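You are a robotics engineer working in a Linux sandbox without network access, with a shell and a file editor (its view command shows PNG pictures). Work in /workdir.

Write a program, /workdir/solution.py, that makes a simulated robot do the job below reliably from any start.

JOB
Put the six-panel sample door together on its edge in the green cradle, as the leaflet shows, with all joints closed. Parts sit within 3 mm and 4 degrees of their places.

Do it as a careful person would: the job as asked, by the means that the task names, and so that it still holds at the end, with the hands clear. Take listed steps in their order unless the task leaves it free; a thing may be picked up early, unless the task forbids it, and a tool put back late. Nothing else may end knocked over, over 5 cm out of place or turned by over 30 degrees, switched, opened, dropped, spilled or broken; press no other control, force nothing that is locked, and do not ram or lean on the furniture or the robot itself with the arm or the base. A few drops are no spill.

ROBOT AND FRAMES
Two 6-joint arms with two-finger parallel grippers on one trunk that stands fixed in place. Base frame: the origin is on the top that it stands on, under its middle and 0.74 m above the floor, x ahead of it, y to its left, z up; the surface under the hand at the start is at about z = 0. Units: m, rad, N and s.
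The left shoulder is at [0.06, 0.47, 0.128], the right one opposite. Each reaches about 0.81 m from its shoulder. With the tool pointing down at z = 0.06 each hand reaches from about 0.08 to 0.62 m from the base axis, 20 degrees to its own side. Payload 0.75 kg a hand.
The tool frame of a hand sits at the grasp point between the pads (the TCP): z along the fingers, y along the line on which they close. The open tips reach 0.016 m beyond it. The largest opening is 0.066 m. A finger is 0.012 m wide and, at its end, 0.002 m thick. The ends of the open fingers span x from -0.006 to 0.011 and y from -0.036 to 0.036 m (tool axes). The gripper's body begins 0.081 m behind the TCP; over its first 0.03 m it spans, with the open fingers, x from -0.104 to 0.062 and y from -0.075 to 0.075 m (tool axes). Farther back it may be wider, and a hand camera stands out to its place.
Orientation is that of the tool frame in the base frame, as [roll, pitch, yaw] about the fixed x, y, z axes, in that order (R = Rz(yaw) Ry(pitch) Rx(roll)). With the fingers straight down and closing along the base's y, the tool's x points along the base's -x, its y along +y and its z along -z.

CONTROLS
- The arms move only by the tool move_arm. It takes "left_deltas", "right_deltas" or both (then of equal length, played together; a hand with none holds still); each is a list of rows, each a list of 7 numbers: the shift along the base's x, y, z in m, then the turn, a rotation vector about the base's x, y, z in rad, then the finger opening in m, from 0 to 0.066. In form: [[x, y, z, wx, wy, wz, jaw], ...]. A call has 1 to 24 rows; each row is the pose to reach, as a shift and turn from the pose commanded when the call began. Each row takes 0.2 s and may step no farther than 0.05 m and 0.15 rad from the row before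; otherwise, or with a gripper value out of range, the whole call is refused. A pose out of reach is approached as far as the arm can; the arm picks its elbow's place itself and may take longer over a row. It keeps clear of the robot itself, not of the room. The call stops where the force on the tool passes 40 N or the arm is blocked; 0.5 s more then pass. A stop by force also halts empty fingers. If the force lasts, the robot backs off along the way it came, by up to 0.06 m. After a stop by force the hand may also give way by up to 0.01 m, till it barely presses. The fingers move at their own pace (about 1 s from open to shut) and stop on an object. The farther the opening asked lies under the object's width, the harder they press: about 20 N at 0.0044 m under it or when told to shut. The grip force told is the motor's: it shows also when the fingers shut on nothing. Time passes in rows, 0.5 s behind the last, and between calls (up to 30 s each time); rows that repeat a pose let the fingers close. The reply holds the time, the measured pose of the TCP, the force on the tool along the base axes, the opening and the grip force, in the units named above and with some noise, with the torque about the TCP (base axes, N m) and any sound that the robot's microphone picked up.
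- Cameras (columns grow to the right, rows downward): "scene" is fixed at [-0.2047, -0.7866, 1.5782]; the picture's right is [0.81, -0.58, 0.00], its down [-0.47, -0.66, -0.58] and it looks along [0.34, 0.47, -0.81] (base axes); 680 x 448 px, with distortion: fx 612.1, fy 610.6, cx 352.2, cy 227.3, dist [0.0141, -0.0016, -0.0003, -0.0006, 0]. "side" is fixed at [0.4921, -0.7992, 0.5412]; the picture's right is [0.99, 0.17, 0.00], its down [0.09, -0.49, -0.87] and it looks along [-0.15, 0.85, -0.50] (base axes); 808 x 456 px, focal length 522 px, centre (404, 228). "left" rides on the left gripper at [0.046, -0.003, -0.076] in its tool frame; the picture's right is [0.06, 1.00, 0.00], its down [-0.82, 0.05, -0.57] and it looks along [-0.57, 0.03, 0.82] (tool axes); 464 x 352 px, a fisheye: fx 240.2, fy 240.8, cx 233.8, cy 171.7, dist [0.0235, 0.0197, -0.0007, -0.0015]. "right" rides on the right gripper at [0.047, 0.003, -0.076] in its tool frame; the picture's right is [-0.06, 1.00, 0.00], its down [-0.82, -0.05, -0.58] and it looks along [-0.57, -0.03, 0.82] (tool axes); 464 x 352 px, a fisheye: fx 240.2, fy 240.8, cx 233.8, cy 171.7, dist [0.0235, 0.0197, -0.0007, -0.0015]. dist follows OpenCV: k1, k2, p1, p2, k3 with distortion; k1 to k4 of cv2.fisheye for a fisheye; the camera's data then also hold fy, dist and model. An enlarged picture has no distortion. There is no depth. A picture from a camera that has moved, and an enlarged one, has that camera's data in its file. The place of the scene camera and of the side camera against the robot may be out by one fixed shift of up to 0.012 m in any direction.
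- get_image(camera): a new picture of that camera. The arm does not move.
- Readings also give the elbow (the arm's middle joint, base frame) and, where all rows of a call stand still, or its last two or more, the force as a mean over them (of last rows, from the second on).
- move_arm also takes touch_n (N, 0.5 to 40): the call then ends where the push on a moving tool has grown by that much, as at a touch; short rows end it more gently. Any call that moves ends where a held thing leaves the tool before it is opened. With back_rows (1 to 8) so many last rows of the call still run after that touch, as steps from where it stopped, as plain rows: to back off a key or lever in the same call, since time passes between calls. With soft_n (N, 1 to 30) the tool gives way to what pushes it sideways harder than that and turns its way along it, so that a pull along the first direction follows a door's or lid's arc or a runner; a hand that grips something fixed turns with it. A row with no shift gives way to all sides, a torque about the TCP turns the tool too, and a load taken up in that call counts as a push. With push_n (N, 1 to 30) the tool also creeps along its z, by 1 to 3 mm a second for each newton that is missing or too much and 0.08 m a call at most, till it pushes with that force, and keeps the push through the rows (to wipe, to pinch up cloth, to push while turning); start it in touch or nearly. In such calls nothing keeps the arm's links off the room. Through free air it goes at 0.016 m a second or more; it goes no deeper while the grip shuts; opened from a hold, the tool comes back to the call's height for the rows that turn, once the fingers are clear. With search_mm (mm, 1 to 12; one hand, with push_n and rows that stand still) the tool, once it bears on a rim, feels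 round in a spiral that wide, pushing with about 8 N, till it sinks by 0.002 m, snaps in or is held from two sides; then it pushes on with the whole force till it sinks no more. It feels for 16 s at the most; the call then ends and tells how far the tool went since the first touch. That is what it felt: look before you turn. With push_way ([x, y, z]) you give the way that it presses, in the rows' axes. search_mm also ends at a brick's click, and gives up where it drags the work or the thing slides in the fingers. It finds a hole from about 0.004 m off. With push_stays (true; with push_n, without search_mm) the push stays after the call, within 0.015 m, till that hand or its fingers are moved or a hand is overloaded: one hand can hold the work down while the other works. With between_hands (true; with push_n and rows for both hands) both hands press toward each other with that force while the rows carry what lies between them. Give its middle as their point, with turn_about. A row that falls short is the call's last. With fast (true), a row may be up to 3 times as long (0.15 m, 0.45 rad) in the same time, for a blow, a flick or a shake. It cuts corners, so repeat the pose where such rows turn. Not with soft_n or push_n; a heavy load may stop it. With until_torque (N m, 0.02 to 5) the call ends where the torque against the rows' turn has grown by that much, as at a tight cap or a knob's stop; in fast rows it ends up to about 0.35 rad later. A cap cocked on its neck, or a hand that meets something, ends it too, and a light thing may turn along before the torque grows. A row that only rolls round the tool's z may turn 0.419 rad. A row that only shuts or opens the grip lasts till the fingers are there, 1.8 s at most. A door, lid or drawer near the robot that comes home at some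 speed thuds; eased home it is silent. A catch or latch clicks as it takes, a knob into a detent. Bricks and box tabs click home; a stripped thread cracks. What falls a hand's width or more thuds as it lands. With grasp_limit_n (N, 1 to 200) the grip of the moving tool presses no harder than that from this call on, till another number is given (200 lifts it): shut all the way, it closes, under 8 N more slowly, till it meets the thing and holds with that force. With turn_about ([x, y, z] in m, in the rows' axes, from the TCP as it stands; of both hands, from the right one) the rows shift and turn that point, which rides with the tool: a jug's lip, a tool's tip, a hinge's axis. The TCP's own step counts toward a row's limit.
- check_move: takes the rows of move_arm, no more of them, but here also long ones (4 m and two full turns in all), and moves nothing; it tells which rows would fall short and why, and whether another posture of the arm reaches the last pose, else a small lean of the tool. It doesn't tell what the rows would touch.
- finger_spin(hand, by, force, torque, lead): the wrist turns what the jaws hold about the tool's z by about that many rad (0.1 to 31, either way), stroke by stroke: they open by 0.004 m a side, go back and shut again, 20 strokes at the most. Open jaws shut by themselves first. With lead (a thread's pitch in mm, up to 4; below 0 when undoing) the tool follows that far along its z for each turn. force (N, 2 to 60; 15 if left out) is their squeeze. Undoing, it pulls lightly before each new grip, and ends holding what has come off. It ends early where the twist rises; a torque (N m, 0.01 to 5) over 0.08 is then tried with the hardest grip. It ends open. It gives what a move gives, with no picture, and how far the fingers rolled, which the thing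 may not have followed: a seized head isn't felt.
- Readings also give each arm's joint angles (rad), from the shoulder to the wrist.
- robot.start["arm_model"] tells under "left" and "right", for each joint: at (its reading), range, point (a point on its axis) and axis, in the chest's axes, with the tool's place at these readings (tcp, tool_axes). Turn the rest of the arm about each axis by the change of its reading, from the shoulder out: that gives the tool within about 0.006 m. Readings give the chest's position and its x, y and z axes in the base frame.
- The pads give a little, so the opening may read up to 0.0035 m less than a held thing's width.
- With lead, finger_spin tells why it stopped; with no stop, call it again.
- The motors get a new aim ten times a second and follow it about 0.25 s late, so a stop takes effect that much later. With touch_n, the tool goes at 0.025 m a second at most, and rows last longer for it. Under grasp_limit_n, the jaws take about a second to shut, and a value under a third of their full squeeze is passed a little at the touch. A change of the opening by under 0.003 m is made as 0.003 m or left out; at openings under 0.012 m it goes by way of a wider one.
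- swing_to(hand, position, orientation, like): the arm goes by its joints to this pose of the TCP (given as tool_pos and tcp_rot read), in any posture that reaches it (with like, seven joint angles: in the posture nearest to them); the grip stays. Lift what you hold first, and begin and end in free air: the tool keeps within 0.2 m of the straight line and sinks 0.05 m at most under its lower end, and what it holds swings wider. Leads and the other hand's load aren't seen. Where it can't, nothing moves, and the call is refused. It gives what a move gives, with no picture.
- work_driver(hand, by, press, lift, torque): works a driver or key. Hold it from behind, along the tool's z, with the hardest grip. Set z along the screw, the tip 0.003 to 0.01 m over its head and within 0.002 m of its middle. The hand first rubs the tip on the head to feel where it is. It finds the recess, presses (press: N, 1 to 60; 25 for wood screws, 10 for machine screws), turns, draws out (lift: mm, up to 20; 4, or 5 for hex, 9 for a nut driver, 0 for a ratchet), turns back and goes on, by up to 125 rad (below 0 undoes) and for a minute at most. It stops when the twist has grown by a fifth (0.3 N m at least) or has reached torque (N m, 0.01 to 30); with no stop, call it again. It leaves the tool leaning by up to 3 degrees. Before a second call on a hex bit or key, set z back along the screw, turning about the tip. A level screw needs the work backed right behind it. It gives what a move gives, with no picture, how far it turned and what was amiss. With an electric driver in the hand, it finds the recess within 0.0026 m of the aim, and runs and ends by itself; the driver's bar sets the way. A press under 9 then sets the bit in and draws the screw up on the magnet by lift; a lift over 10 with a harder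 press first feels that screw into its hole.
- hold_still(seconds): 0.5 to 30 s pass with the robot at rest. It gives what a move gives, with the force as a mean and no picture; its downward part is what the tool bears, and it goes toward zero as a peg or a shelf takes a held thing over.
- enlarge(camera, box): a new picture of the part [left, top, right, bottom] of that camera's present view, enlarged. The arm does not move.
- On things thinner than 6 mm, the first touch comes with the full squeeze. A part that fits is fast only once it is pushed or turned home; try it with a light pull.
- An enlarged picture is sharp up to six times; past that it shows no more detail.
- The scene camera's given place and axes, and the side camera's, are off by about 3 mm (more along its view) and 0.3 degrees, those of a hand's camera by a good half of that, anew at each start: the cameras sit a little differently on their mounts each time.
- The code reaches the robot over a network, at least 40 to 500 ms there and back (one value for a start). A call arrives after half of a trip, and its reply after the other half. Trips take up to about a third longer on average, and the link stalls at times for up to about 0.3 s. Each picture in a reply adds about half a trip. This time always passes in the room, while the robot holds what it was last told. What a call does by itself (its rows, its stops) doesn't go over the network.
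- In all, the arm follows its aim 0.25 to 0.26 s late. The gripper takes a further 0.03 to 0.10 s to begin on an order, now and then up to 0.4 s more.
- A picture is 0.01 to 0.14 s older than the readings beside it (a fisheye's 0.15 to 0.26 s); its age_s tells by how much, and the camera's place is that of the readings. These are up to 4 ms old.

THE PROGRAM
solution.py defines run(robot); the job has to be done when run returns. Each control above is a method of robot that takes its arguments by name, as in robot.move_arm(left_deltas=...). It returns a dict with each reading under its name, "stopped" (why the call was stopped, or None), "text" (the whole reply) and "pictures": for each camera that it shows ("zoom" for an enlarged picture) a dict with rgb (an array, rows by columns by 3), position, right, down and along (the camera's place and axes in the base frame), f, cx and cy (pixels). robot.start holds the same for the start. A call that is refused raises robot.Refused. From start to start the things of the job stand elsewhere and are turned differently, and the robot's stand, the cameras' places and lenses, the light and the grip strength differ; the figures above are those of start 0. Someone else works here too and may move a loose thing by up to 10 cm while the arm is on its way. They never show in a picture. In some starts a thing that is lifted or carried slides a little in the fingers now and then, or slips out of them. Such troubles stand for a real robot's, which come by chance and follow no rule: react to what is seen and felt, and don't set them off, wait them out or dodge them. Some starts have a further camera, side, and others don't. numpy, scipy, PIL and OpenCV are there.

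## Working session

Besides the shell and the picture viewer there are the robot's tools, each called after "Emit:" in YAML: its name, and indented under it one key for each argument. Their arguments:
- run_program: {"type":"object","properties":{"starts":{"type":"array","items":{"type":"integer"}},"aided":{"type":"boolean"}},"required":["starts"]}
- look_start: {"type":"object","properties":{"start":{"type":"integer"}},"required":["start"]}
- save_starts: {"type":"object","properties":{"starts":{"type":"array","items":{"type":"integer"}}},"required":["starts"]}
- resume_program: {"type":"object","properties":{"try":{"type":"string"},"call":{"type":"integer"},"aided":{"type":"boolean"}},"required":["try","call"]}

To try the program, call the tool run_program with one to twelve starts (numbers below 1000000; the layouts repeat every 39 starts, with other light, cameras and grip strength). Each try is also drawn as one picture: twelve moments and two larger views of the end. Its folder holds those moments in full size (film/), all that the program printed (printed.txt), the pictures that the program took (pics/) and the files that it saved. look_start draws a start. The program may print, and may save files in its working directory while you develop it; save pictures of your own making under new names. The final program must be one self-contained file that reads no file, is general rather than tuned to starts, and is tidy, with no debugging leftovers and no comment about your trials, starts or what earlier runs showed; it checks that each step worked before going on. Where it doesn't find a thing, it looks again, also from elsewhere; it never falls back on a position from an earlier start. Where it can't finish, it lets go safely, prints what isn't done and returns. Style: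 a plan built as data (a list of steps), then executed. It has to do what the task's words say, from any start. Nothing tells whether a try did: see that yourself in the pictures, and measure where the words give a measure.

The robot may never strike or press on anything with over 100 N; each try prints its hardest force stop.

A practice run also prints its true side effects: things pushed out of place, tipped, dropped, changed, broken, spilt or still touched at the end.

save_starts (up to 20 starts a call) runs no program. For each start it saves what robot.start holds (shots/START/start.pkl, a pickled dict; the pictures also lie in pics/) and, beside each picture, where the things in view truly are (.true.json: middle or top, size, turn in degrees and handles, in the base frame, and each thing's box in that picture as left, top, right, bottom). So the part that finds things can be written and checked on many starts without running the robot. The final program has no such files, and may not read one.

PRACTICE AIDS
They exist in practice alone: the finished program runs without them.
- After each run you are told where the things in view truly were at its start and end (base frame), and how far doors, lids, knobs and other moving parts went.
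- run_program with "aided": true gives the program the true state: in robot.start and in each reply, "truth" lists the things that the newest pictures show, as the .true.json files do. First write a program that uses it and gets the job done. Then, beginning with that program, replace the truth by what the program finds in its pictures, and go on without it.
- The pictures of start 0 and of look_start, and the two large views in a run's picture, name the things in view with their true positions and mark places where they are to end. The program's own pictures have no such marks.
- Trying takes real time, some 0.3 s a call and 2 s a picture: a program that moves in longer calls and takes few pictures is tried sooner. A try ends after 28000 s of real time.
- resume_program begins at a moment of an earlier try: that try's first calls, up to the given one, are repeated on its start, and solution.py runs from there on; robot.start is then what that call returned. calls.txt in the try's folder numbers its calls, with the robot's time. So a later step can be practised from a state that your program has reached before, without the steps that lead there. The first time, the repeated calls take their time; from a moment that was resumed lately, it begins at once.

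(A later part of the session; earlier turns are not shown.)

```bash
cd /workdir; cat src/20_kin.py src/30_edges.py
```

```text
# ---------------------------------------------------------------- kinematics

JOINTS = [0, 1, 3, 4, 5, 6]          # the third of the seven readings is no joint
JOINT_AXES = np.array([EZ, EY, EY, EZ, EY, EZ])     # with the arm stretched upward


def joint_motions(axes, points, angles):
    """How each link has moved when the joints have turned by these angles (any leading axes)."""
    angles = np.asarray(angles)
    frame, frames = np.eye(4), []
    for i, (axis, point) in enumerate(zip(axes, points)):
        k, angle = skew(axis), angles[..., i, None, None]
        step = np.broadcast_to(np.eye(4), angles.shape[:-1] + (4, 4)).copy()
        step[..., :3, :3] += np.sin(angle) * k + (1 - np.cos(angle)) * (k @ k)
        step[..., :3, 3] = point - step[..., :3, :3] @ point
        frame = frame @ step
        frames.append(frame)
    return frames


class Chain:
    """One arm as its motors know it: waist, shoulder and elbow in a plane, then a spherical wrist."""

    def __init__(self, start, hand):
        model = start["arm_model"][hand]
        axes, points, at, self.range = (np.array(model[key])[JOINTS] for key in ("axis", "point", "at", "range"))
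        self.shoulder = points[1] + start["chest position"]
        upper = carry(joint_motions(unit(axes), points, -at)[1], points[2]) - points[1]
        self.upper, self.kink = np.hypot(upper[0], upper[2]), np.arctan2(upper[0], upper[2])
        self.fore, self.hand = np.linalg.norm([points[4] - points[2], model["tcp"] - points[4]], axis=1)
        elbow = self.shoulder + upper * [1, 0, 1]
        self.points = np.array([self.shoulder] * 2 + [elbow] + [elbow + self.fore * EZ] * 3)
        self.home = pose(self.points[-1] + self.hand * EZ)

    def links(self, angles):
        """The poses of the upper arm, the forearm and the tool."""
        motions = joint_motions(JOINT_AXES, self.points, angles)
        return motions[1] @ pose(self.shoulder), motions[2] @ pose(self.shoulder), motions[5] @ self.home

    def tool(self, angles):
        return self.links(angles)[2]

    def twists(self, angles):
        """Columns: each joint's twist about the base origin."""
        motions = np.array(joint_motions(JOINT_AXES, self.points, angles))
        axes = (motions[:, :3, :3] @ JOINT_AXES[..., None])[..., 0]
        points = (motions[:, :3, :3] @ self.points[..., None])[..., 0] + motions[:, :3, 3]
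        return np.vstack([np.cross(points, axes).T, axes.T])

    def solve(self, tools):
        """Joint angles for a stack of poses (elbow up, wrist bent forward), and the reach to spare in m."""
        tools = np.asarray(tools)
        wrist = tools[..., :3, 3] - self.hand * tools[..., :3, 2] - self.shoulder
        waist = np.arctan2(wrist[..., 1], wrist[..., 0])
        length = np.linalg.norm(wrist, axis=-1)
        lean = np.arctan2(np.hypot(wrist[..., 0], wrist[..., 1]), wrist[..., 2])
        a, b = self.upper, self.fore
        shoulder = lean - np.arccos(np.clip((a * a + length ** 2 - b * b) / (2 * a * length), -1, 1)) - self.kink
        pitch = lean + np.arccos(np.clip((b * b + length ** 2 - a * a) / (2 * b * length), -1, 1))
        cw, sw, cp, sp = np.cos(waist), np.sin(waist), np.cos(pitch), np.sin(pitch)
        forearm = np.stack([np.stack([cw * cp, sw * cp, -sp], -1), np.stack([-sw, cw, 0 * cw], -1),
                            np.stack([cw * sp, sw * sp, cp], -1)], -2)
        rest = forearm @ tools[..., :3, :3]
        return np.stack([waist, shoulder, pitch - shoulder, np.arctan2(rest[..., 1, 2], rest[..., 0, 2]),
                         np.arccos(np.clip(rest[..., 2, 2], -1, 1)),
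                         np.arctan2(rest[..., 2, 1], -rest[..., 2, 0])], -1), a + b - length

    def strain(self, angles, spare):
        """The cost of postures: it grows toward the ends of joints and reach and toward a straight wrist."""
        room = np.minimum(angles - self.range[:, 0], self.range[:, 1] - angles).min(-1)
        bend, roll = angles[..., 4], angles[..., 5]
        housing = 0.104 * np.maximum(-np.cos(roll), 0) + 0.026 * np.abs(np.sin(roll))   # stands out toward the forearm
        slack = np.stack([room - 0.08, (spare - 0.010) * 8, bend - 0.25,
                          np.pi / 2 + np.arctan2(0.05, housing) - np.arcsin(0.035 / np.hypot(0.05, housing)) - bend])
        return np.where(slack.min(0) > 0, np.exp(-np.maximum(slack, 0) / 0.2).sum(0), np.inf)


# ---------------------------------------------------------------- edges in pictures

# Rough colours; only the differences between them are used.
COLOURS = np.log([(130, 125, 135), (185, 130, 70), (105, 62, 45), (75, 115, 90),
                  (45, 42, 45), (215, 205, 208), (45, 43, 46)])
COLOUR_METRIC = np.eye(3) - 0.9 / 3     # brightness counts little: shadows change it
TABLE_TOP = 1.6 * MM                    # the table hides this much of what lies on it


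class Picture:
    """An enlarged picture, which has no distortion."""

    def __init__(self, hand, data):
        self.hand = hand
        self.frame = camera_frame(data)
        self.f, self.centre = data["f"], np.array([data["cx"], data["cy"]]) - 0.5
        self.rgb = cv2.GaussianBlur(data["rgb"].astype(np.float32), (0, 0), 0.8) + 4
        self.size = np.array(self.rgb.shape[1::-1])

    def project(self, local):
        return self.centre + self.f * local[..., :2] / local[..., 2:]

    def rays(self, pixels):
        return np.c_[(pixels - self.centre) / self.f, np.ones(len(pixels))]

    def colours(self, pixels):
        """The colours at a two-dimensional array of pixels; NaN outside the picture."""
        return cv2.remap(self.rgb, pixels.astype(np.float32), None, cv2.INTER_LINEAR,
                         borderMode=cv2.BORDER_CONSTANT, borderValue=(np.nan,) * 3)


def camera_frame(data):
    axes = Rotation.from_matrix(np.array([data["right"], data["down"], data["along"]]).T)
    return pose(data["position"], axes.as_matrix())


def lens_pixels(data, local):
    """Where points in a camera's axes lie in its plain, distorted picture."""
    radius = np.hypot(local[:, 0], local[:, 1]) + 1e-9
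    angle = np.minimum(np.arctan2(radius, local[:, 2]), 1.3)
    if data.get("model") == "fisheye":
        reach = angle * (1 + sum(k * angle ** (2 * i + 2) for i, k in enumerate(data["dist"])))
    else:
        reach = np.tan(angle)
    return np.array([data["cx"], data["cy"]]) + data["f"] * local[:, :2] * (reach / radius)[:, None]


def cast_scene(bodies, origin, rays):
    """For each ray the depth, body, material and normal of what it hits, the table if nothing else."""
    depth = np.where(rays[:, 2] < -1e-6, (TABLE_TOP - origin[2]) / np.minimum(rays[:, 2], -1e-6), 9.0)
    owner, material = np.full(len(rays), -1), np.full(len(rays), TABLE)
    normal = np.tile(EZ, (len(rays), 1))
    for index, (shape, frame) in enumerate(bodies):
        far, plane = shape.cast(carry(inverse(frame), origin), rays @ frame[:3, :3])
        hit = far < depth
        depth[hit], owner[hit], material[hit] = far[hit], index, shape.material[plane[hit]]
        normal[hit] = shape.planes[plane[hit], :3] @ frame[:3, :3].T
    return depth, owner, material, normal


def edge_points(picture, camera, shape, frame, spacing):
    """Points (camera axes) along the edges that face the camera, their way in the picture, and their edge."""
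    eye = carry(inverse(frame), camera[:3, 3])
    which = np.flatnonzero((shape.sides[..., :3] @ eye + shape.sides[..., 3] > 0).any(1))
    ends = carry(inverse(camera), np.maximum(carry(frame, shape.edges[which]), [-9, -9, TABLE_TOP]))
    low, high = (3 - picture.centre) / picture.f, (picture.size - 4 - picture.centre) / picture.f
    walls = np.array([[1, 0, -low[0]], [0, 1, -low[1]], [-1, 0, high[0]], [0, -1, high[1]], [0, 0, 1]])
    a, b = np.moveaxis(ends @ walls.T - [0, 0, 0, 0, 0.03], 1, 0)
    cut = a / (a - b + 1e-15)
    t0, t1 = np.where(a < 0, np.where(b > a, cut, 2), 0).max(1), np.where(b < 0, np.where(b < a, cut, -1), 1).min(1)
    keep = t0 < t1
    start, step = ends[keep, 0], ends[keep, 1] - ends[keep, 0]
    first, last = start + t0[keep, None] * step, start + t1[keep, None] * step
    run = picture.project(last) - picture.project(first)
    count = (np.linalg.norm(run, axis=1) / spacing + 0.3).astype(int)
    edge = np.repeat(np.arange(len(count)), count)
    share = ((np.arange(len(edge)) - (np.cumsum(count) - count)[edge] + 0.5) / count[edge])[:, None]
    near, far = (1 - share) / first[edge, 2:], share / last[edge, 2:]
    return (near * first[edge] + far * last[edge]) / (near + far), unit(run)[edge], which[keep][edge]


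class Edges:
    """Points on the edges that a camera should see of some bodies, and what it does see near them."""

    def __init__(self, picture, camera, bodies, wanted, spacing=9):
        found = [edge_points(picture, camera, *bodies[i], spacing) for i in wanted]
        local, along, edge = (np.concatenate(column) for column in zip(*found))
        body = np.repeat(wanted, [len(points) for points, _, _ in found])
        pixel, across, depth = picture.project(local), along @ [[0, 1], [-1, 0]], local[:, 2]

        def beside(chosen, pixels):
            aside = np.vstack([pixel[chosen] - pixels * across[chosen], pixel[chosen] + pixels * across[chosen]])
            hits = cast_scene(bodies, camera[:3, 3], picture.rays(aside) @ camera[:3, :3].T)
            return [np.array(np.split(column, 2)) for column in hits]

        far, owner, material, normal = beside(slice(None), 1.2)
        slack = 0.5 * MM + 5 * depth / picture.f
        mixed = material[0] != material[1]
        crease = ((normal[0] * normal[1]).sum(1) < 0.6) | (np.abs(far[0] - far[1]) > 2 * slack)
        keep = ((far > depth - slack).all(0) & ((owner == body) & (far < depth + slack)).any(0)
                & (material != ROBOT).all(0) & (mixed | crease))
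        _, _, outer_material, outer_normal = beside(keep, 4.5)      # an edge close to another is no use
        alone = ((outer_normal * normal[:, keep]).sum(2) > 0.6).all(0) | mixed[keep]
        keep[keep] = alone & (outer_material == material[:, keep]).all(0)
        self.picture, self.body, self.edge = picture, body[keep], (body * 1000 + edge)[keep]
        self.pixel, self.along, self.across = pixel[keep], along[keep], across[keep]
        self.depth, self.mixed, self.material = depth[keep], mixed[keep], material[:, keep]
        self.points = carry(camera, local[keep])
        slant = (self.across * local[keep, :2]).sum(1) / self.depth
        gain = np.c_[self.across, -slant] * (picture.f / self.depth)[:, None] @ camera[:3, :3].T
        self.rows = np.c_[gain, np.cross(self.points, gain)]    # pixels across the edge per twist

    def seek(self, reach, most=6):
        """Notes the likeliest steps of colour within reach pixels across each edge point."""
        half = int(reach.max()) + 4
        offsets = np.arange(-half, half + 1)
        line = self.pixel[:, None] + offsets[:, None] * self.across[:, None]
        profile = np.mean([self.picture.colours(line + t * self.along[:, None]) for t in (-3, -1, 1, 3)], axis=0)
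        level = (profile[:, :-6] + profile[:, 6:] + profile[:, 3:-3]) / 3
        step = np.nan_to_num((profile[:, 4:-2] - profile[:, 2:-4]) / level) * 1.6
        expected = COLOURS[self.material[1]] - COLOURS[self.material[0]]
        expected = expected @ COLOUR_METRIC / ((expected @ COLOUR_METRIC * expected).sum(1, keepdims=True) + 1e-9)
        shade = np.abs(step.mean(2))
        tint = np.linalg.norm(step - step.mean(2, keepdims=True), axis=2)
        response = np.where(self.mixed[:, None], (step * expected[:, None]).sum(2) / 0.5,
                            np.maximum(shade - 0.8 * tint, 0.3 * shade) / 0.12)
        before, here, after = response[:, :-2], response[:, 1:-1], response[:, 2:]
        place = offsets[4:-4] + (before - after) / (2 * np.minimum(before - 2 * here + after, -1e-6))
        strength = np.where((here >= before) & (here > after) & (np.abs(place) < reach[:, None] + 1), here, 0)
        best = np.argsort(-strength * np.exp(-(offsets[4:-4] / reach[:, None]) ** 2), axis=1)[:, :most]
        strength = np.clip((np.take_along_axis(strength, best, 1) - 0.2) / 0.8, 0, 1)
        self.strength = strength * np.where(self.mixed, 1, 0.4)[:, None]
        self.place = np.where(strength > 0, np.take_along_axis(place, best, 1), 0)
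        self.blur = np.hypot(0.7, 0.12 * MM * self.picture.f / self.depth)

    def matches(self, shift, width):
        """How well each noted step agrees with the edges shifted by so many pixels."""
        return self.strength * np.exp(-0.5 * ((self.place - shift[..., None]) / width[:, None]) ** 2)

    def score(self, shift, width):
        return 0.25 * np.log1p(self.matches(shift, width).sum(-1) / 0.08).sum(-1)


def guess_widely(edges, gain, offset, random, count=400, keep=5):
    """Likely values of u ~ N(0, 1) where the edges shift by offset + gain @ u, from a particle filter."""
    u, weight = np.zeros((count, gain.shape[1])), np.ones(count)
    cov = np.eye(gain.shape[1])
    merit = edges.strength.max(1) ** 2 / (0.3 + edges.strength.sum(1))
    for _ in range(60):
        doubt = (gain @ cov * gain).sum(1)
        choice = merit * np.log1p(doubt / edges.blur ** 2) * (doubt > 2 * edges.blur ** 2)
        if choice.sum() < 1e-6:
            break
        i = random.choice(len(choice), p=choice / choice.sum())
        merit[i] = 0
        variance = doubt[i] + edges.blur[i] ** 2
        misses = edges.place[i] - (offset[i] + u @ gain[i])[:, None]
        odds = np.c_[edges.strength[i] * np.exp(-0.5 * misses ** 2 / variance) / np.sqrt(variance),
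                     np.full(count, 0.1 / max(np.sqrt(variance), 5))].cumsum(1)
        misses = np.c_[misses, random.normal(size=count) * np.sqrt(variance)]
        picked = (odds < random.random((count, 1)) * odds[:, -1:]).sum(1)
        kalman = cov @ gain[i] / variance
        u += misses[np.arange(count), picked][:, None] * kalman
        cov -= np.outer(kalman, kalman) * variance
        weight *= odds[:, -1] / odds[:, -1].mean()
        if weight.sum() ** 2 < 0.3 * count * (weight ** 2).sum():
            u, weight = u[random.choice(count, count, p=weight / weight.sum())], np.ones(count)
    u = np.unique(u, axis=0)
    scores = edges.score(offset + u @ gain.T, 2 * edges.blur) - 0.5 * (u ** 2).sum(1)
    return u[np.argsort(-scores)[:keep]]


def settle(edges, gain, offset, u, widths, use=True):
    """Refines u on the nearest steps. Also gives the information won and how well each point matched."""
    _, edge = np.unique(edges.edge, return_inverse=True)
    for width in widths:
        match = edges.matches(offset + gain @ u, edges.blur * width)
        share = match / (match.sum(1, keepdims=True) + 0.05)
        matched = share.sum(1)
        aim = (share * edges.place).sum(1) / (matched + 1e-9)
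        crowd = np.maximum(1, np.bincount(edge, matched)[edge] / 3)     # points of one edge err together
        weight = use * matched / crowd / (edges.blur * np.sqrt(width)) ** 2
        information = np.eye(len(u)) + gain.T * weight @ gain
        u = np.linalg.solve(information, gain.T @ (weight * (aim - offset)))
    return u, information, matched
```

```bash
cd /workdir; cat src/40_belief.py
```

```text
# ---------------------------------------------------------------- what is believed

class Thing:
    """Its frame is in the base frame or, while a hand holds it, in that hand's tool frame."""

    def __init__(self, kind, frame, rows):
        self.kind, self.shape, self.frame, self.rows = kind, SHAPES[kind], frame, rows
        self.holder = None
        self.place = None       # its place in the door, once it is there
        self.support = 1.0      # the share of its edges that the last good view of it showed


class Belief:
    """A Kalman filter over the errors of both arms and the poses of all things.

    An arm has 24 errors: of its joints, its foot, its camera's mount, and a wobble of the tool that
    is forgotten as the arm moves on. A thing's error is a small shift and turn in its own axes.
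    """
    OFFSETS, FOOT, WOBBLE, MOUNT = range(4)
    PRIOR = np.array([np.array([1.5, 0.8, 0.8, 3.5, 2.0, 1.5]) * DEG, spread(4, 0.4),
                      spread(0.6, 0.15), spread(2, 0.2)])

    def __init__(self, start):
        self.chain = {hand: Chain(start, hand) for hand in HANDS}
        self.errors = np.zeros((len(HANDS), 4, 6))
        self.cov = np.diag(np.tile(self.PRIOR.ravel(), len(HANDS)) ** 2)
        self.things, self.angles, self.opening = [], {}, {}
        self.corner = np.array([0.74, 0.58, 0])     # of the walls; the nearest it can be, until it is seen
        self.random = np.random.default_rng(0)
        self.mount = {hand: inverse(read_tool(start, hand)) @ camera_frame(start["pictures"][hand]) for hand in HANDS}
        for hand in HANDS:
            self.angles[hand] = self.chain[hand].solve(read_tool(start, hand))[0]
            self.opening[hand] = start[hand + "_gripper_width"]

    # -- the arms

    @staticmethod
    def rows(hand, group):
        first = 24 * HANDS.index(hand) + 6 * group
        return slice(first, first + 6)

    def error(self, hand, group):
        return self.errors[HANDS.index(hand), group]

    def foot(self, hand):
        shoulder = pose(self.chain[hand].shoulder)
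        return shoulder @ nudge(self.error(hand, self.FOOT)) @ inverse(shoulder)

    def links(self, hand, angles=None):
        """Where the upper arm, the forearm and the tool truly are at these readings."""
        angles = self.angles[hand] if angles is None else angles
        upper, fore, tool = self.chain[hand].links(angles + self.error(hand, self.OFFSETS))
        foot = self.foot(hand)
        return foot @ upper, foot @ fore, foot @ tool @ nudge(self.error(hand, self.WOBBLE))

    def tool(self, hand, angles=None):
        return self.links(hand, angles)[2]

    def lens(self, hand):
        return self.mount[hand] @ nudge(self.error(hand, self.MOUNT))

    def camera(self, hand):
        return self.tool(hand) @ self.lens(hand)

    def solve(self, hand, tools):
        """The readings at which the tool truly has these poses, and the strain of those postures."""
        chain = self.chain[hand]
        angles, spare = chain.solve(inverse(self.foot(hand)) @ tools @ inverse(nudge(self.error(hand, self.WOBBLE))))
        angles = angles - self.error(hand, self.OFFSETS)
        return angles, chain.strain(angles, spare)

    def tool_gain(self, hand):
        """The tool's twist about the base origin for each error."""
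        chain, gain = self.chain[hand], np.zeros((6, len(self.cov)))
        gain[:, self.rows(hand, self.OFFSETS)] = chain.twists(self.angles[hand] + self.error(hand, self.OFFSETS))
        gain[:, self.rows(hand, self.FOOT)] = adjoint(pose(chain.shoulder))
        gain[:, self.rows(hand, self.WOBBLE)] = adjoint(self.tool(hand))
        return gain

    def camera_gain(self, hand):
        gain = self.tool_gain(hand)
        gain[:, self.rows(hand, self.MOUNT)] = adjoint(self.camera(hand))
        return gain

    def note_tool(self, hand, read):
        """Takes in a new reading of the tool's pose."""
        angles = self.chain[hand].solve(read)[0]
        kept = np.exp(-np.linalg.norm(angles - self.angles[hand]) / 0.6)
        rows = self.rows(hand, self.WOBBLE)
        self.error(hand, self.WOBBLE)[:] *= kept
        self.cov[rows] *= kept
        self.cov[:, rows] *= kept
        self.loosen(rows, self.PRIOR[self.WOBBLE] * np.sqrt(1 - kept ** 2))
        self.angles[hand] = angles

    def robot_bodies(self, hand, own_view):
        upper, fore, tool = self.links(hand)
        fingers = [(FINGER, tool @ frame) for frame in finger_frames(self.opening[hand])]
        return fingers + [(PALM, tool), (UPPER_ARM, upper), (FOREARM, fore)] + ([] if own_view else [(LENS, tool)])

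    # -- the things

    def add(self, kind, frame, doubt):
        thing = Thing(kind, frame, slice(len(self.cov), len(self.cov) + 6))
        self.cov = np.pad(self.cov, (0, 6))
        self.things.append(thing)
        self.loosen_thing(thing, doubt)
        return thing

    def remove(self, thing):
        self.cov = np.delete(np.delete(self.cov, thing.rows, 0), thing.rows, 1)
        self.things.remove(thing)
        for index, other in enumerate(self.things):
            first = self.errors.size + 6 * index
            other.rows = slice(first, first + 6)

    def frame(self, thing):
        return self.tool(thing.holder) @ thing.frame if thing.holder else thing.frame

    def gain(self, thing):
        gain = self.tool_gain(thing.holder) if thing.holder else np.zeros((6, len(self.cov)))
        gain[:, thing.rows] = adjoint(self.frame(thing))
        return gain

    def held_by(self, hand):
        return next((thing for thing in self.things if thing.holder == hand), None)

    def hand_to(self, thing, holder):
        """From now on the thing goes with this hand, or stays where it is if there is none."""
        frame, gain = self.frame(thing), self.gain(thing)
        change = np.eye(len(self.cov))
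        change[thing.rows] = adjoint(inverse(frame)) @ (gain - self.tool_gain(holder) if holder else gain)
        self.cov = change @ self.cov @ change.T
        thing.holder, thing.frame = holder, inverse(self.tool(holder)) @ frame if holder else frame

    def loosen(self, rows, doubt):
        self.cov[rows, rows] += np.diag(doubt ** 2)

    def loosen_thing(self, thing, doubt, about=None):
        """The thing may have moved by this much in the axes of a frame: the base's at its middle, if none is given."""
        frame = self.frame(thing)
        gain = adjoint(inverse(frame) @ (pose(frame[:3, 3]) if about is None else about)) * doubt
        self.cov[thing.rows, thing.rows] += gain @ gain.T

    def apply(self, change):
        self.errors = self.errors + change[:self.errors.size].reshape(self.errors.shape)
        for thing in self.things:
            thing.frame = thing.frame @ nudge(change[thing.rows])

    def measure(self, gain, miss, doubt):
        """Takes in that gain @ errors = miss, to within doubt."""
        kalman = self.cov @ gain.T @ np.linalg.inv(gain @ self.cov @ gain.T + np.diag(doubt ** 2))
        self.apply(kalman @ miss)
        self.cov = self.cov - kalman @ gain @ self.cov

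    def fix(self, thing, frame, doubt, on=None):
        """Takes in that a thing has this pose, to within doubt in that pose's axes, and moves with another."""
        gain = adjoint(inverse(frame)) @ (self.gain(thing) - (0 if on is None else on))
        self.measure(gain, -gap(inverse(frame) @ self.frame(thing), np.eye(4)), doubt)

    def copy(self):
        twin = copy.copy(self)
        twin.errors, twin.cov, twin.things = self.errors.copy(), self.cov.copy(), list(map(copy.copy, self.things))
        twin.angles, twin.opening = dict(self.angles), dict(self.opening)
        return twin

    # -- pictures

    def bodies(self, viewer):
        robot = [body for hand in HANDS for body in self.robot_bodies(hand, hand == viewer)]
        return [(thing.shape, self.frame(thing)) for thing in self.things] + robot

    def edges(self, picture, root, wanted):
        """The edges that a picture should show, and by how many pixels each error in root's columns shifts them."""
        edges = Edges(picture, self.camera(picture.hand), self.bodies(picture.hand), wanted)
        gain, eye = np.zeros((len(edges.body), root.shape[1])), self.camera_gain(picture.hand)
        for index in np.unique(edges.body):
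            chosen = edges.body == index
            gain[chosen] = edges.rows[chosen] @ ((self.gain(self.things[index]) - eye) @ root)
        return edges, gain

    def fit(self, picture, wanted):
        """The errors that fit a picture best, their covariance, the fit's score and each thing's support."""
        root = np.linalg.cholesky(self.cov + 1e-13 * np.eye(len(self.cov)))
        u, left_out = np.zeros(len(root)), []
        for attempt in range(3):
            trial = self.copy()
            trial.apply(root @ u)
            edges, gain = trial.edges(picture, root, wanted)
            if len(gain) < 8:
                return None
            offset, doubt, before = -gain @ u, np.linalg.norm(gain, axis=1), gain @ u
            edges.seek(np.clip(3 * doubt, 6, 110 if attempt == 0 else 12))
            starts = [u]
            if attempt == 0 and np.percentile(doubt / edges.blur, 90) > 2:
                sizes, ways = np.linalg.eigh(gain.T @ gain)
                ways = ways[:, sizes > 1]
                starts += list(guess_widely(edges, gain @ ways, offset, self.random) @ ways.T)
            use = ~np.isin(edges.body, left_out)
            fits = [settle(edges, gain, offset, start, (4, 3, 2, 1.5, 1.5), use) for start in starts]
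            scores = [edges.score(offset + gain @ fit[0], 1.5 * edges.blur) - 0.5 * fit[0] @ fit[0] for fit in fits]
            u, information, matched = fits[int(np.argmax(scores))]
            support = {index: matched[chosen].mean() for index in np.unique(edges.body)
                       if (chosen := edges.mixed & (edges.body == index)).sum() >= 10}
            poor = [index for index, share in support.items() if share < 0.35]
            if poor == left_out and np.abs(gain @ u - before).max() < 3:
                break
            left_out = poor
        return Fit(root @ u, root @ np.linalg.solve(information, root.T), max(scores), support, edges, matched)

    def see(self, picture):
        """Takes in a picture. Gives the support of each thing that it should show well."""
        fit = self.fit(picture, range(len(self.things))) if self.things else None
        if fit is None:
            return {}
        if max(fit.support.values(), default=0) > 0.45:
            self.apply(fit.change)
            self.cov = fit.cov
        for index, share in fit.support.items():
            self.things[index].support = share
        return {self.things[index]: share for index, share in fit.support.items()}


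@dataclass
class Fit:
    change: np.ndarray
    cov: np.ndarray
    score: float
    support: dict
    edges: Edges
    matched: np.ndarray


def read_tool(reply, hand):
    return pose(reply[hand + "_tool_pos"], Rotation.from_euler("xyz", reply[hand + "_tcp_rot"]).as_matrix())
```

```bash
cd /workdir; cat src/50_arm.py src/60_space.py
```

```text
# ---------------------------------------------------------------- moving an arm

PLAY = np.array([4.0, 9.5, 5.5, 2.5, 1.2, 3.5]) * 1e-3      # friction stops a joint this far short of its aim
USUAL_SAG = np.array([0, -10, -9, 0, -2, 0]) * 1e-3
STIFFNESS = np.array([43, 265, 227, 10.4, 37, 10.4])        # N m per rad
WIDE = 0.066
WHOLE_VIEW = (72, 10, 392, 260)


class Arm:
    """Moves one arm by its readings, making up for sag and friction, and takes its camera's pictures."""

    def __init__(self, robot, belief, hand):
        self.robot, self.belief, self.hand, self.chain = robot, belief, hand, belief.chain[hand]
        self.sag = USUAL_SAG            # how far each joint has to be aimed beyond its place to bear the weight
        self.command = self.chain.tool(self.angles + self.sag)
        self.jaw = WIDE
        self.fisheye = {key: value for key, value in robot.start["pictures"][hand].items() if key != "rgb"}

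    @property
    def angles(self):
        return self.belief.angles[self.hand]

    @property
    def tool(self):
        return self.belief.tool(self.hand)

    @property
    def opening(self):
        return self.belief.opening[self.hand]

    def send(self, aims, **options):
        """Plays rows of commanded tool poses. Tells why the robot stopped, if it did."""
        for first in range(0, len(aims), 24):
            rows = [[*map(float, gap(aim, self.command)), float(self.jaw)] for aim in aims[first:first + 24]]
            reply = self.robot.move_arm(**{self.hand + "_deltas": rows}, **options)
            self.command = aims[first + len(rows) - 1]
            self.belief.note_tool(self.hand, read_tool(reply, self.hand))
            self.belief.opening[self.hand] = reply[self.hand + "_gripper_width"]
            if reply["stopped"]:
                self.command = read_tool(reply, self.hand)
                return reply["stopped"]
        return None

    def follow(self, path, pace=1.0, free=True, extra=0.0, **options):
        """Drives the readings through these joint angles. In free air the sag is learnt from where they end."""
        start = self.angles
        path = np.vstack([start, path])
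        way = np.sign(np.diff(path, axis=0)) * np.minimum(np.abs(path[1:] - start) / 1.2e-3, 1)
        aims = path + self.sag + np.vstack([way[:1], way]) * PLAY + extra
        if pace < 1:        # take up the play first, so that all joints start together
            rows = np.vstack([self.paced(np.array([self.chain.solve(self.command)[0], aims[0]]), 1)[:-1],
                              self.paced(aims, pace)])
        else:
            rows = self.paced(np.vstack([self.chain.solve(self.command)[0], aims[1:]]), pace)
        stopped = self.send(self.chain.tool(rows), **options)
        if free and not stopped:
            lag, gone = aims[-1] - self.angles, self.angles - start
            seen = np.where(gone * way[-1] > 1.5e-3, lag - way[-1] * PLAY, np.clip(self.sag, lag - PLAY, lag + PLAY))
            self.sag = self.sag + (seen - self.sag) * (0.9 if np.abs(gone).max() > 0.1 else 0.6)
        return stopped

    def pressing(self, point, force):
        """How far the joints have to be aimed beyond their places for the tool to press like this."""
        twists = self.chain.twists(self.angles + self.belief.error(self.hand, Belief.OFFSETS))
        return twists.T @ np.r_[force, np.cross(point, force)] / STIFFNESS

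    def paced(self, aims, pace):
        """Rows along a path of joint angles, with a gentle start and end."""
        fine = np.vstack([np.linspace(a, b, 6)[1:] for a, b in zip(aims, aims[1:])] + [aims[-1:]])
        fine = np.vstack([aims[:1], fine])
        tools = self.chain.tool(fine)
        turns = Rotation.from_matrix(tools[1:, :3, :3] @ tools[:-1, :3, :3].transpose(0, 2, 1)).magnitude()
        steps = np.max([np.linalg.norm(np.diff(tools[:, :3, 3], axis=0), axis=1) / 0.042, turns / 0.135,
                        np.abs(np.diff(fine, axis=0)).max(1) / 0.18], axis=0)
        along = np.r_[0, np.cumsum(steps / pace + 1e-9)]
        count = int(np.ceil(along[-1] + 0.6))
        speed = np.ones(count)
        speed[[0, -1]] = 0.7
        marks = np.r_[np.cumsum(speed) / speed.sum(), 1] * along[-1]
        return np.array([np.interp(marks, along, column) for column in fine.T]).T

    def line(self, goal):
        """The readings along a straight line to a true pose of the tool."""
        start = self.tool
        way = gap(goal, start)
        count = 1 + int(max(np.linalg.norm(way[:3]) / 0.008, np.linalg.norm(way[3:]) / 0.05))
        return self.belief.solve(self.hand, np.array([moved(start, way * (i + 1) / count) for i in range(count)]))[0]

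    def slide(self, goal, pace=0.4, **options):
        return self.follow(self.line(goal), pace, **options)

    def settle(self, goal, within, focus=np.eye(4), tries=8):
        """Brings a frame that rides with the tool to within these shifts and turns (base axes) of its goal."""
        for attempt in range(tries + 1):
            miss = gap(goal @ focus, self.tool @ focus) / within
            size = np.linalg.norm(miss)
            if size < 1 or attempt == tries:
                return size
            twists = self.chain.twists(self.angles + self.belief.error(self.hand, Belief.OFFSETS))
            gain = adjoint(pose(-(self.tool @ focus)[:3, 3])) @ twists / within[:, None]
            reluctance = np.diag(PLAY / 5e-5 / size)        # sticky joints are moved least
            step = np.linalg.solve(gain.T @ gain + reluctance ** 2, gain.T @ miss)
            if self.follow([self.angles + step], 0.4):
                return np.inf

    def set_jaw(self, opening):
        self.jaw = float(np.clip(opening, 0, WIDE))
        return self.send([self.command])

    def picture(self, points=None):
        """A picture of the whole view, or enlarged on some points in the base frame."""
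        box = WHOLE_VIEW
        if points is not None:
            pixels = lens_pixels(self.fisheye, carry(inverse(self.belief.camera(self.hand)), points))
            middle = np.clip((pixels.min(0) + pixels.max(0)) / 2, 40, [424, 312])
            half = np.clip(np.ptp(pixels, axis=0).max() / 2 + 8, 38, 150)
            box = np.clip(np.r_[middle - half, middle + half], 0, [464, 352] * 2)
        data = self.robot.enlarge(camera=self.hand, box=[int(edge) for edge in box])["pictures"]["zoom"]
        picture = Picture(self.hand, data)
        self.belief.note_tool(self.hand, picture.frame @ inverse(self.belief.mount[self.hand]))
        return picture


# ---------------------------------------------------------------- free space, routes and viewpoints

def other(hand):
    return HANDS[1 - HANDS.index(hand)]


class Space:
    """What one arm has to keep clear of."""

    def __init__(self, belief, hand, without=(), also=(), other_arm=True):
        self.belief, self.hand = belief, hand
        groups = [STAND, WALLS.at(pose(belief.corner)), *also]
        groups += [FOOT.at(pose(chain.shoulder)) for chain in belief.chain.values()]
        groups += [thing.shape.boxes.at(belief.frame(thing)) for thing in belief.things
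                   if thing not in without and thing.holder != hand and (other_arm or not thing.holder)]
        if other_arm:
            groups.append(self.body(other(hand), belief.angles[other(hand)], belief.opening[other(hand)]))
        self.boxes = Boxes.join(groups)

    def body(self, hand, angles, opening, load=None):
        """An arm's boxes at some readings; the load's boxes are given in the tool's axes."""
        upper, fore, tool = self.belief.links(hand, angles)
        gripper = hand_boxes(opening) if load is None else Boxes.join([hand_boxes(opening), load])
        return Boxes.join([UPPER_ARM.boxes.at(upper), FOREARM.boxes.at(fore), gripper.at(tool)])

    def clearance(self, angles, opening, load=None):
        return self.body(self.hand, angles, opening, load).clearance(self.boxes)

    def present(self, angles):
        """The clearance with the jaws and the load as they are now."""
        held = self.belief.held_by(self.hand)
        return self.clearance(angles, self.belief.opening[self.hand], held and held.shape.boxes.at(held.frame))

    def stopovers(self, ends):
        """Postures that a route may lead through: above its ends, drawn back from them, and at random."""
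        belief, random = self.belief, self.belief.random
        inward = belief.chain[self.hand].shoulder * [1, 1, 0]
        tools = [shifted(tool, up * EZ + back * unit(inward - tool[:3, 3] * [1, 1, 0]) - out * tool[:3, 2])
                 for tool in belief.tool(self.hand, ends)
                 for up, back, out in itertools.product((0, 0.05, 0.11, 0.19), (0, 0.1), (0, 0.06))][1:]
        angles, strain = belief.solve(self.hand, np.array(tools))
        share = random.random((120, 6))
        scattered = share * ends[0] + (1 - share) * ends[1] + random.normal(0, 0.3, (120, 6)) - [0, 0.2, 0, 0, 0, 0]
        angles = np.vstack([angles[np.isfinite(strain)], scattered])
        return angles[np.isfinite(belief.solve(self.hand, belief.tool(self.hand, angles))[1]) & (angles[:, 4] > 0.25)]

    def route(self, goal, margin=0.025):
        """Corners of a free way through joint space, from a road map whose edges are checked as needed."""
        ends = np.array([self.belief.angles[self.hand], goal])
        allowed = self.present(ends) - 1.5 * MM
        nodes = self.stopovers(ends)
        nodes = np.vstack([ends, nodes[self.present(nodes) > np.minimum(margin, allowed.max() + 0.01)]])
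        lengths = np.linalg.norm((nodes[:, None] - nodes) * [1, 1, 1, 0.5, 0.6, 0.4], axis=2) + 0.2
        checked = set()
        for _ in range(400):
            far, before = dijkstra(lengths, indices=0, return_predecessors=True)
            if not np.isfinite(far[1]):
                break
            way = [1]
            while way[0]:
                way.insert(0, before[way[0]])
            for a, b in set(zip(way, way[1:])) - checked:
                path = np.linspace(nodes[a], nodes[b], 3 + int(np.abs(nodes[a] - nodes[b]).max() / 0.035))
                need = (allowed + 0.04 * np.linalg.norm(path[:, None] - ends, axis=2)).min(1)
                if (self.present(path) < np.minimum(margin, need)).any():
                    lengths[a, b] = lengths[b, a] = np.inf
                    break
                checked.add((a, b))
            else:
                return nodes[way[1:]]
        if margin > 0.015:
            return self.route(goal, 0.012)
        raise Trouble(f"the {self.hand} arm has no free way")

    def viewpoints(self, points, way, within=25, far=(0.17, 0.30)):
        """Postures, the best first, in which the camera sees these points, looking about this way."""
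        belief, random, count = self.belief, self.belief.random, 1500
        aside = random.normal(0, within * DEG, (count, 3))
        along = unit(unit(np.asarray(way, float)) + aside)
        distance = random.uniform(*far, count)
        side = unit(np.cross(along, random.normal(size=(count, 3))))
        tools = np.tile(np.eye(4), (count, 1, 1))
        tools[:, :3, :3] = np.stack([np.cross(side, along), side, along], axis=2) @ turn(12 * DEG * EY)
        lens = belief.lens(self.hand)[:3, 3]
        eyes = points.mean(0) - distance[:, None] * along
        tools[:, :3, 3] = eyes - tools[:, :3, :3] @ lens
        angles, cost = belief.solve(self.hand, tools)
        cost += 0.5 * (aside ** 2).sum(1) / (within * DEG) ** 2 + 10 * distance
        cost += 0.4 * np.linalg.norm(angles - belief.angles[self.hand], axis=1)
        best = np.argsort(cost)[:min(200, np.isfinite(cost).sum())]
        best = best[self.present(angles[best]) > 0.028][:25] if len(best) else best
        bodies = [(thing.shape, belief.frame(thing)) for thing in belief.things]
        bodies += belief.robot_bodies(other(self.hand), False)
        for index in best:
            depth = cast_scene(bodies, eyes[index], points - eyes[index])[0]
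            cost[index] += 6 * np.mean((1 - depth) * distance[index] > 0.025)
        return angles[best[np.argsort(cost[best])]]
```

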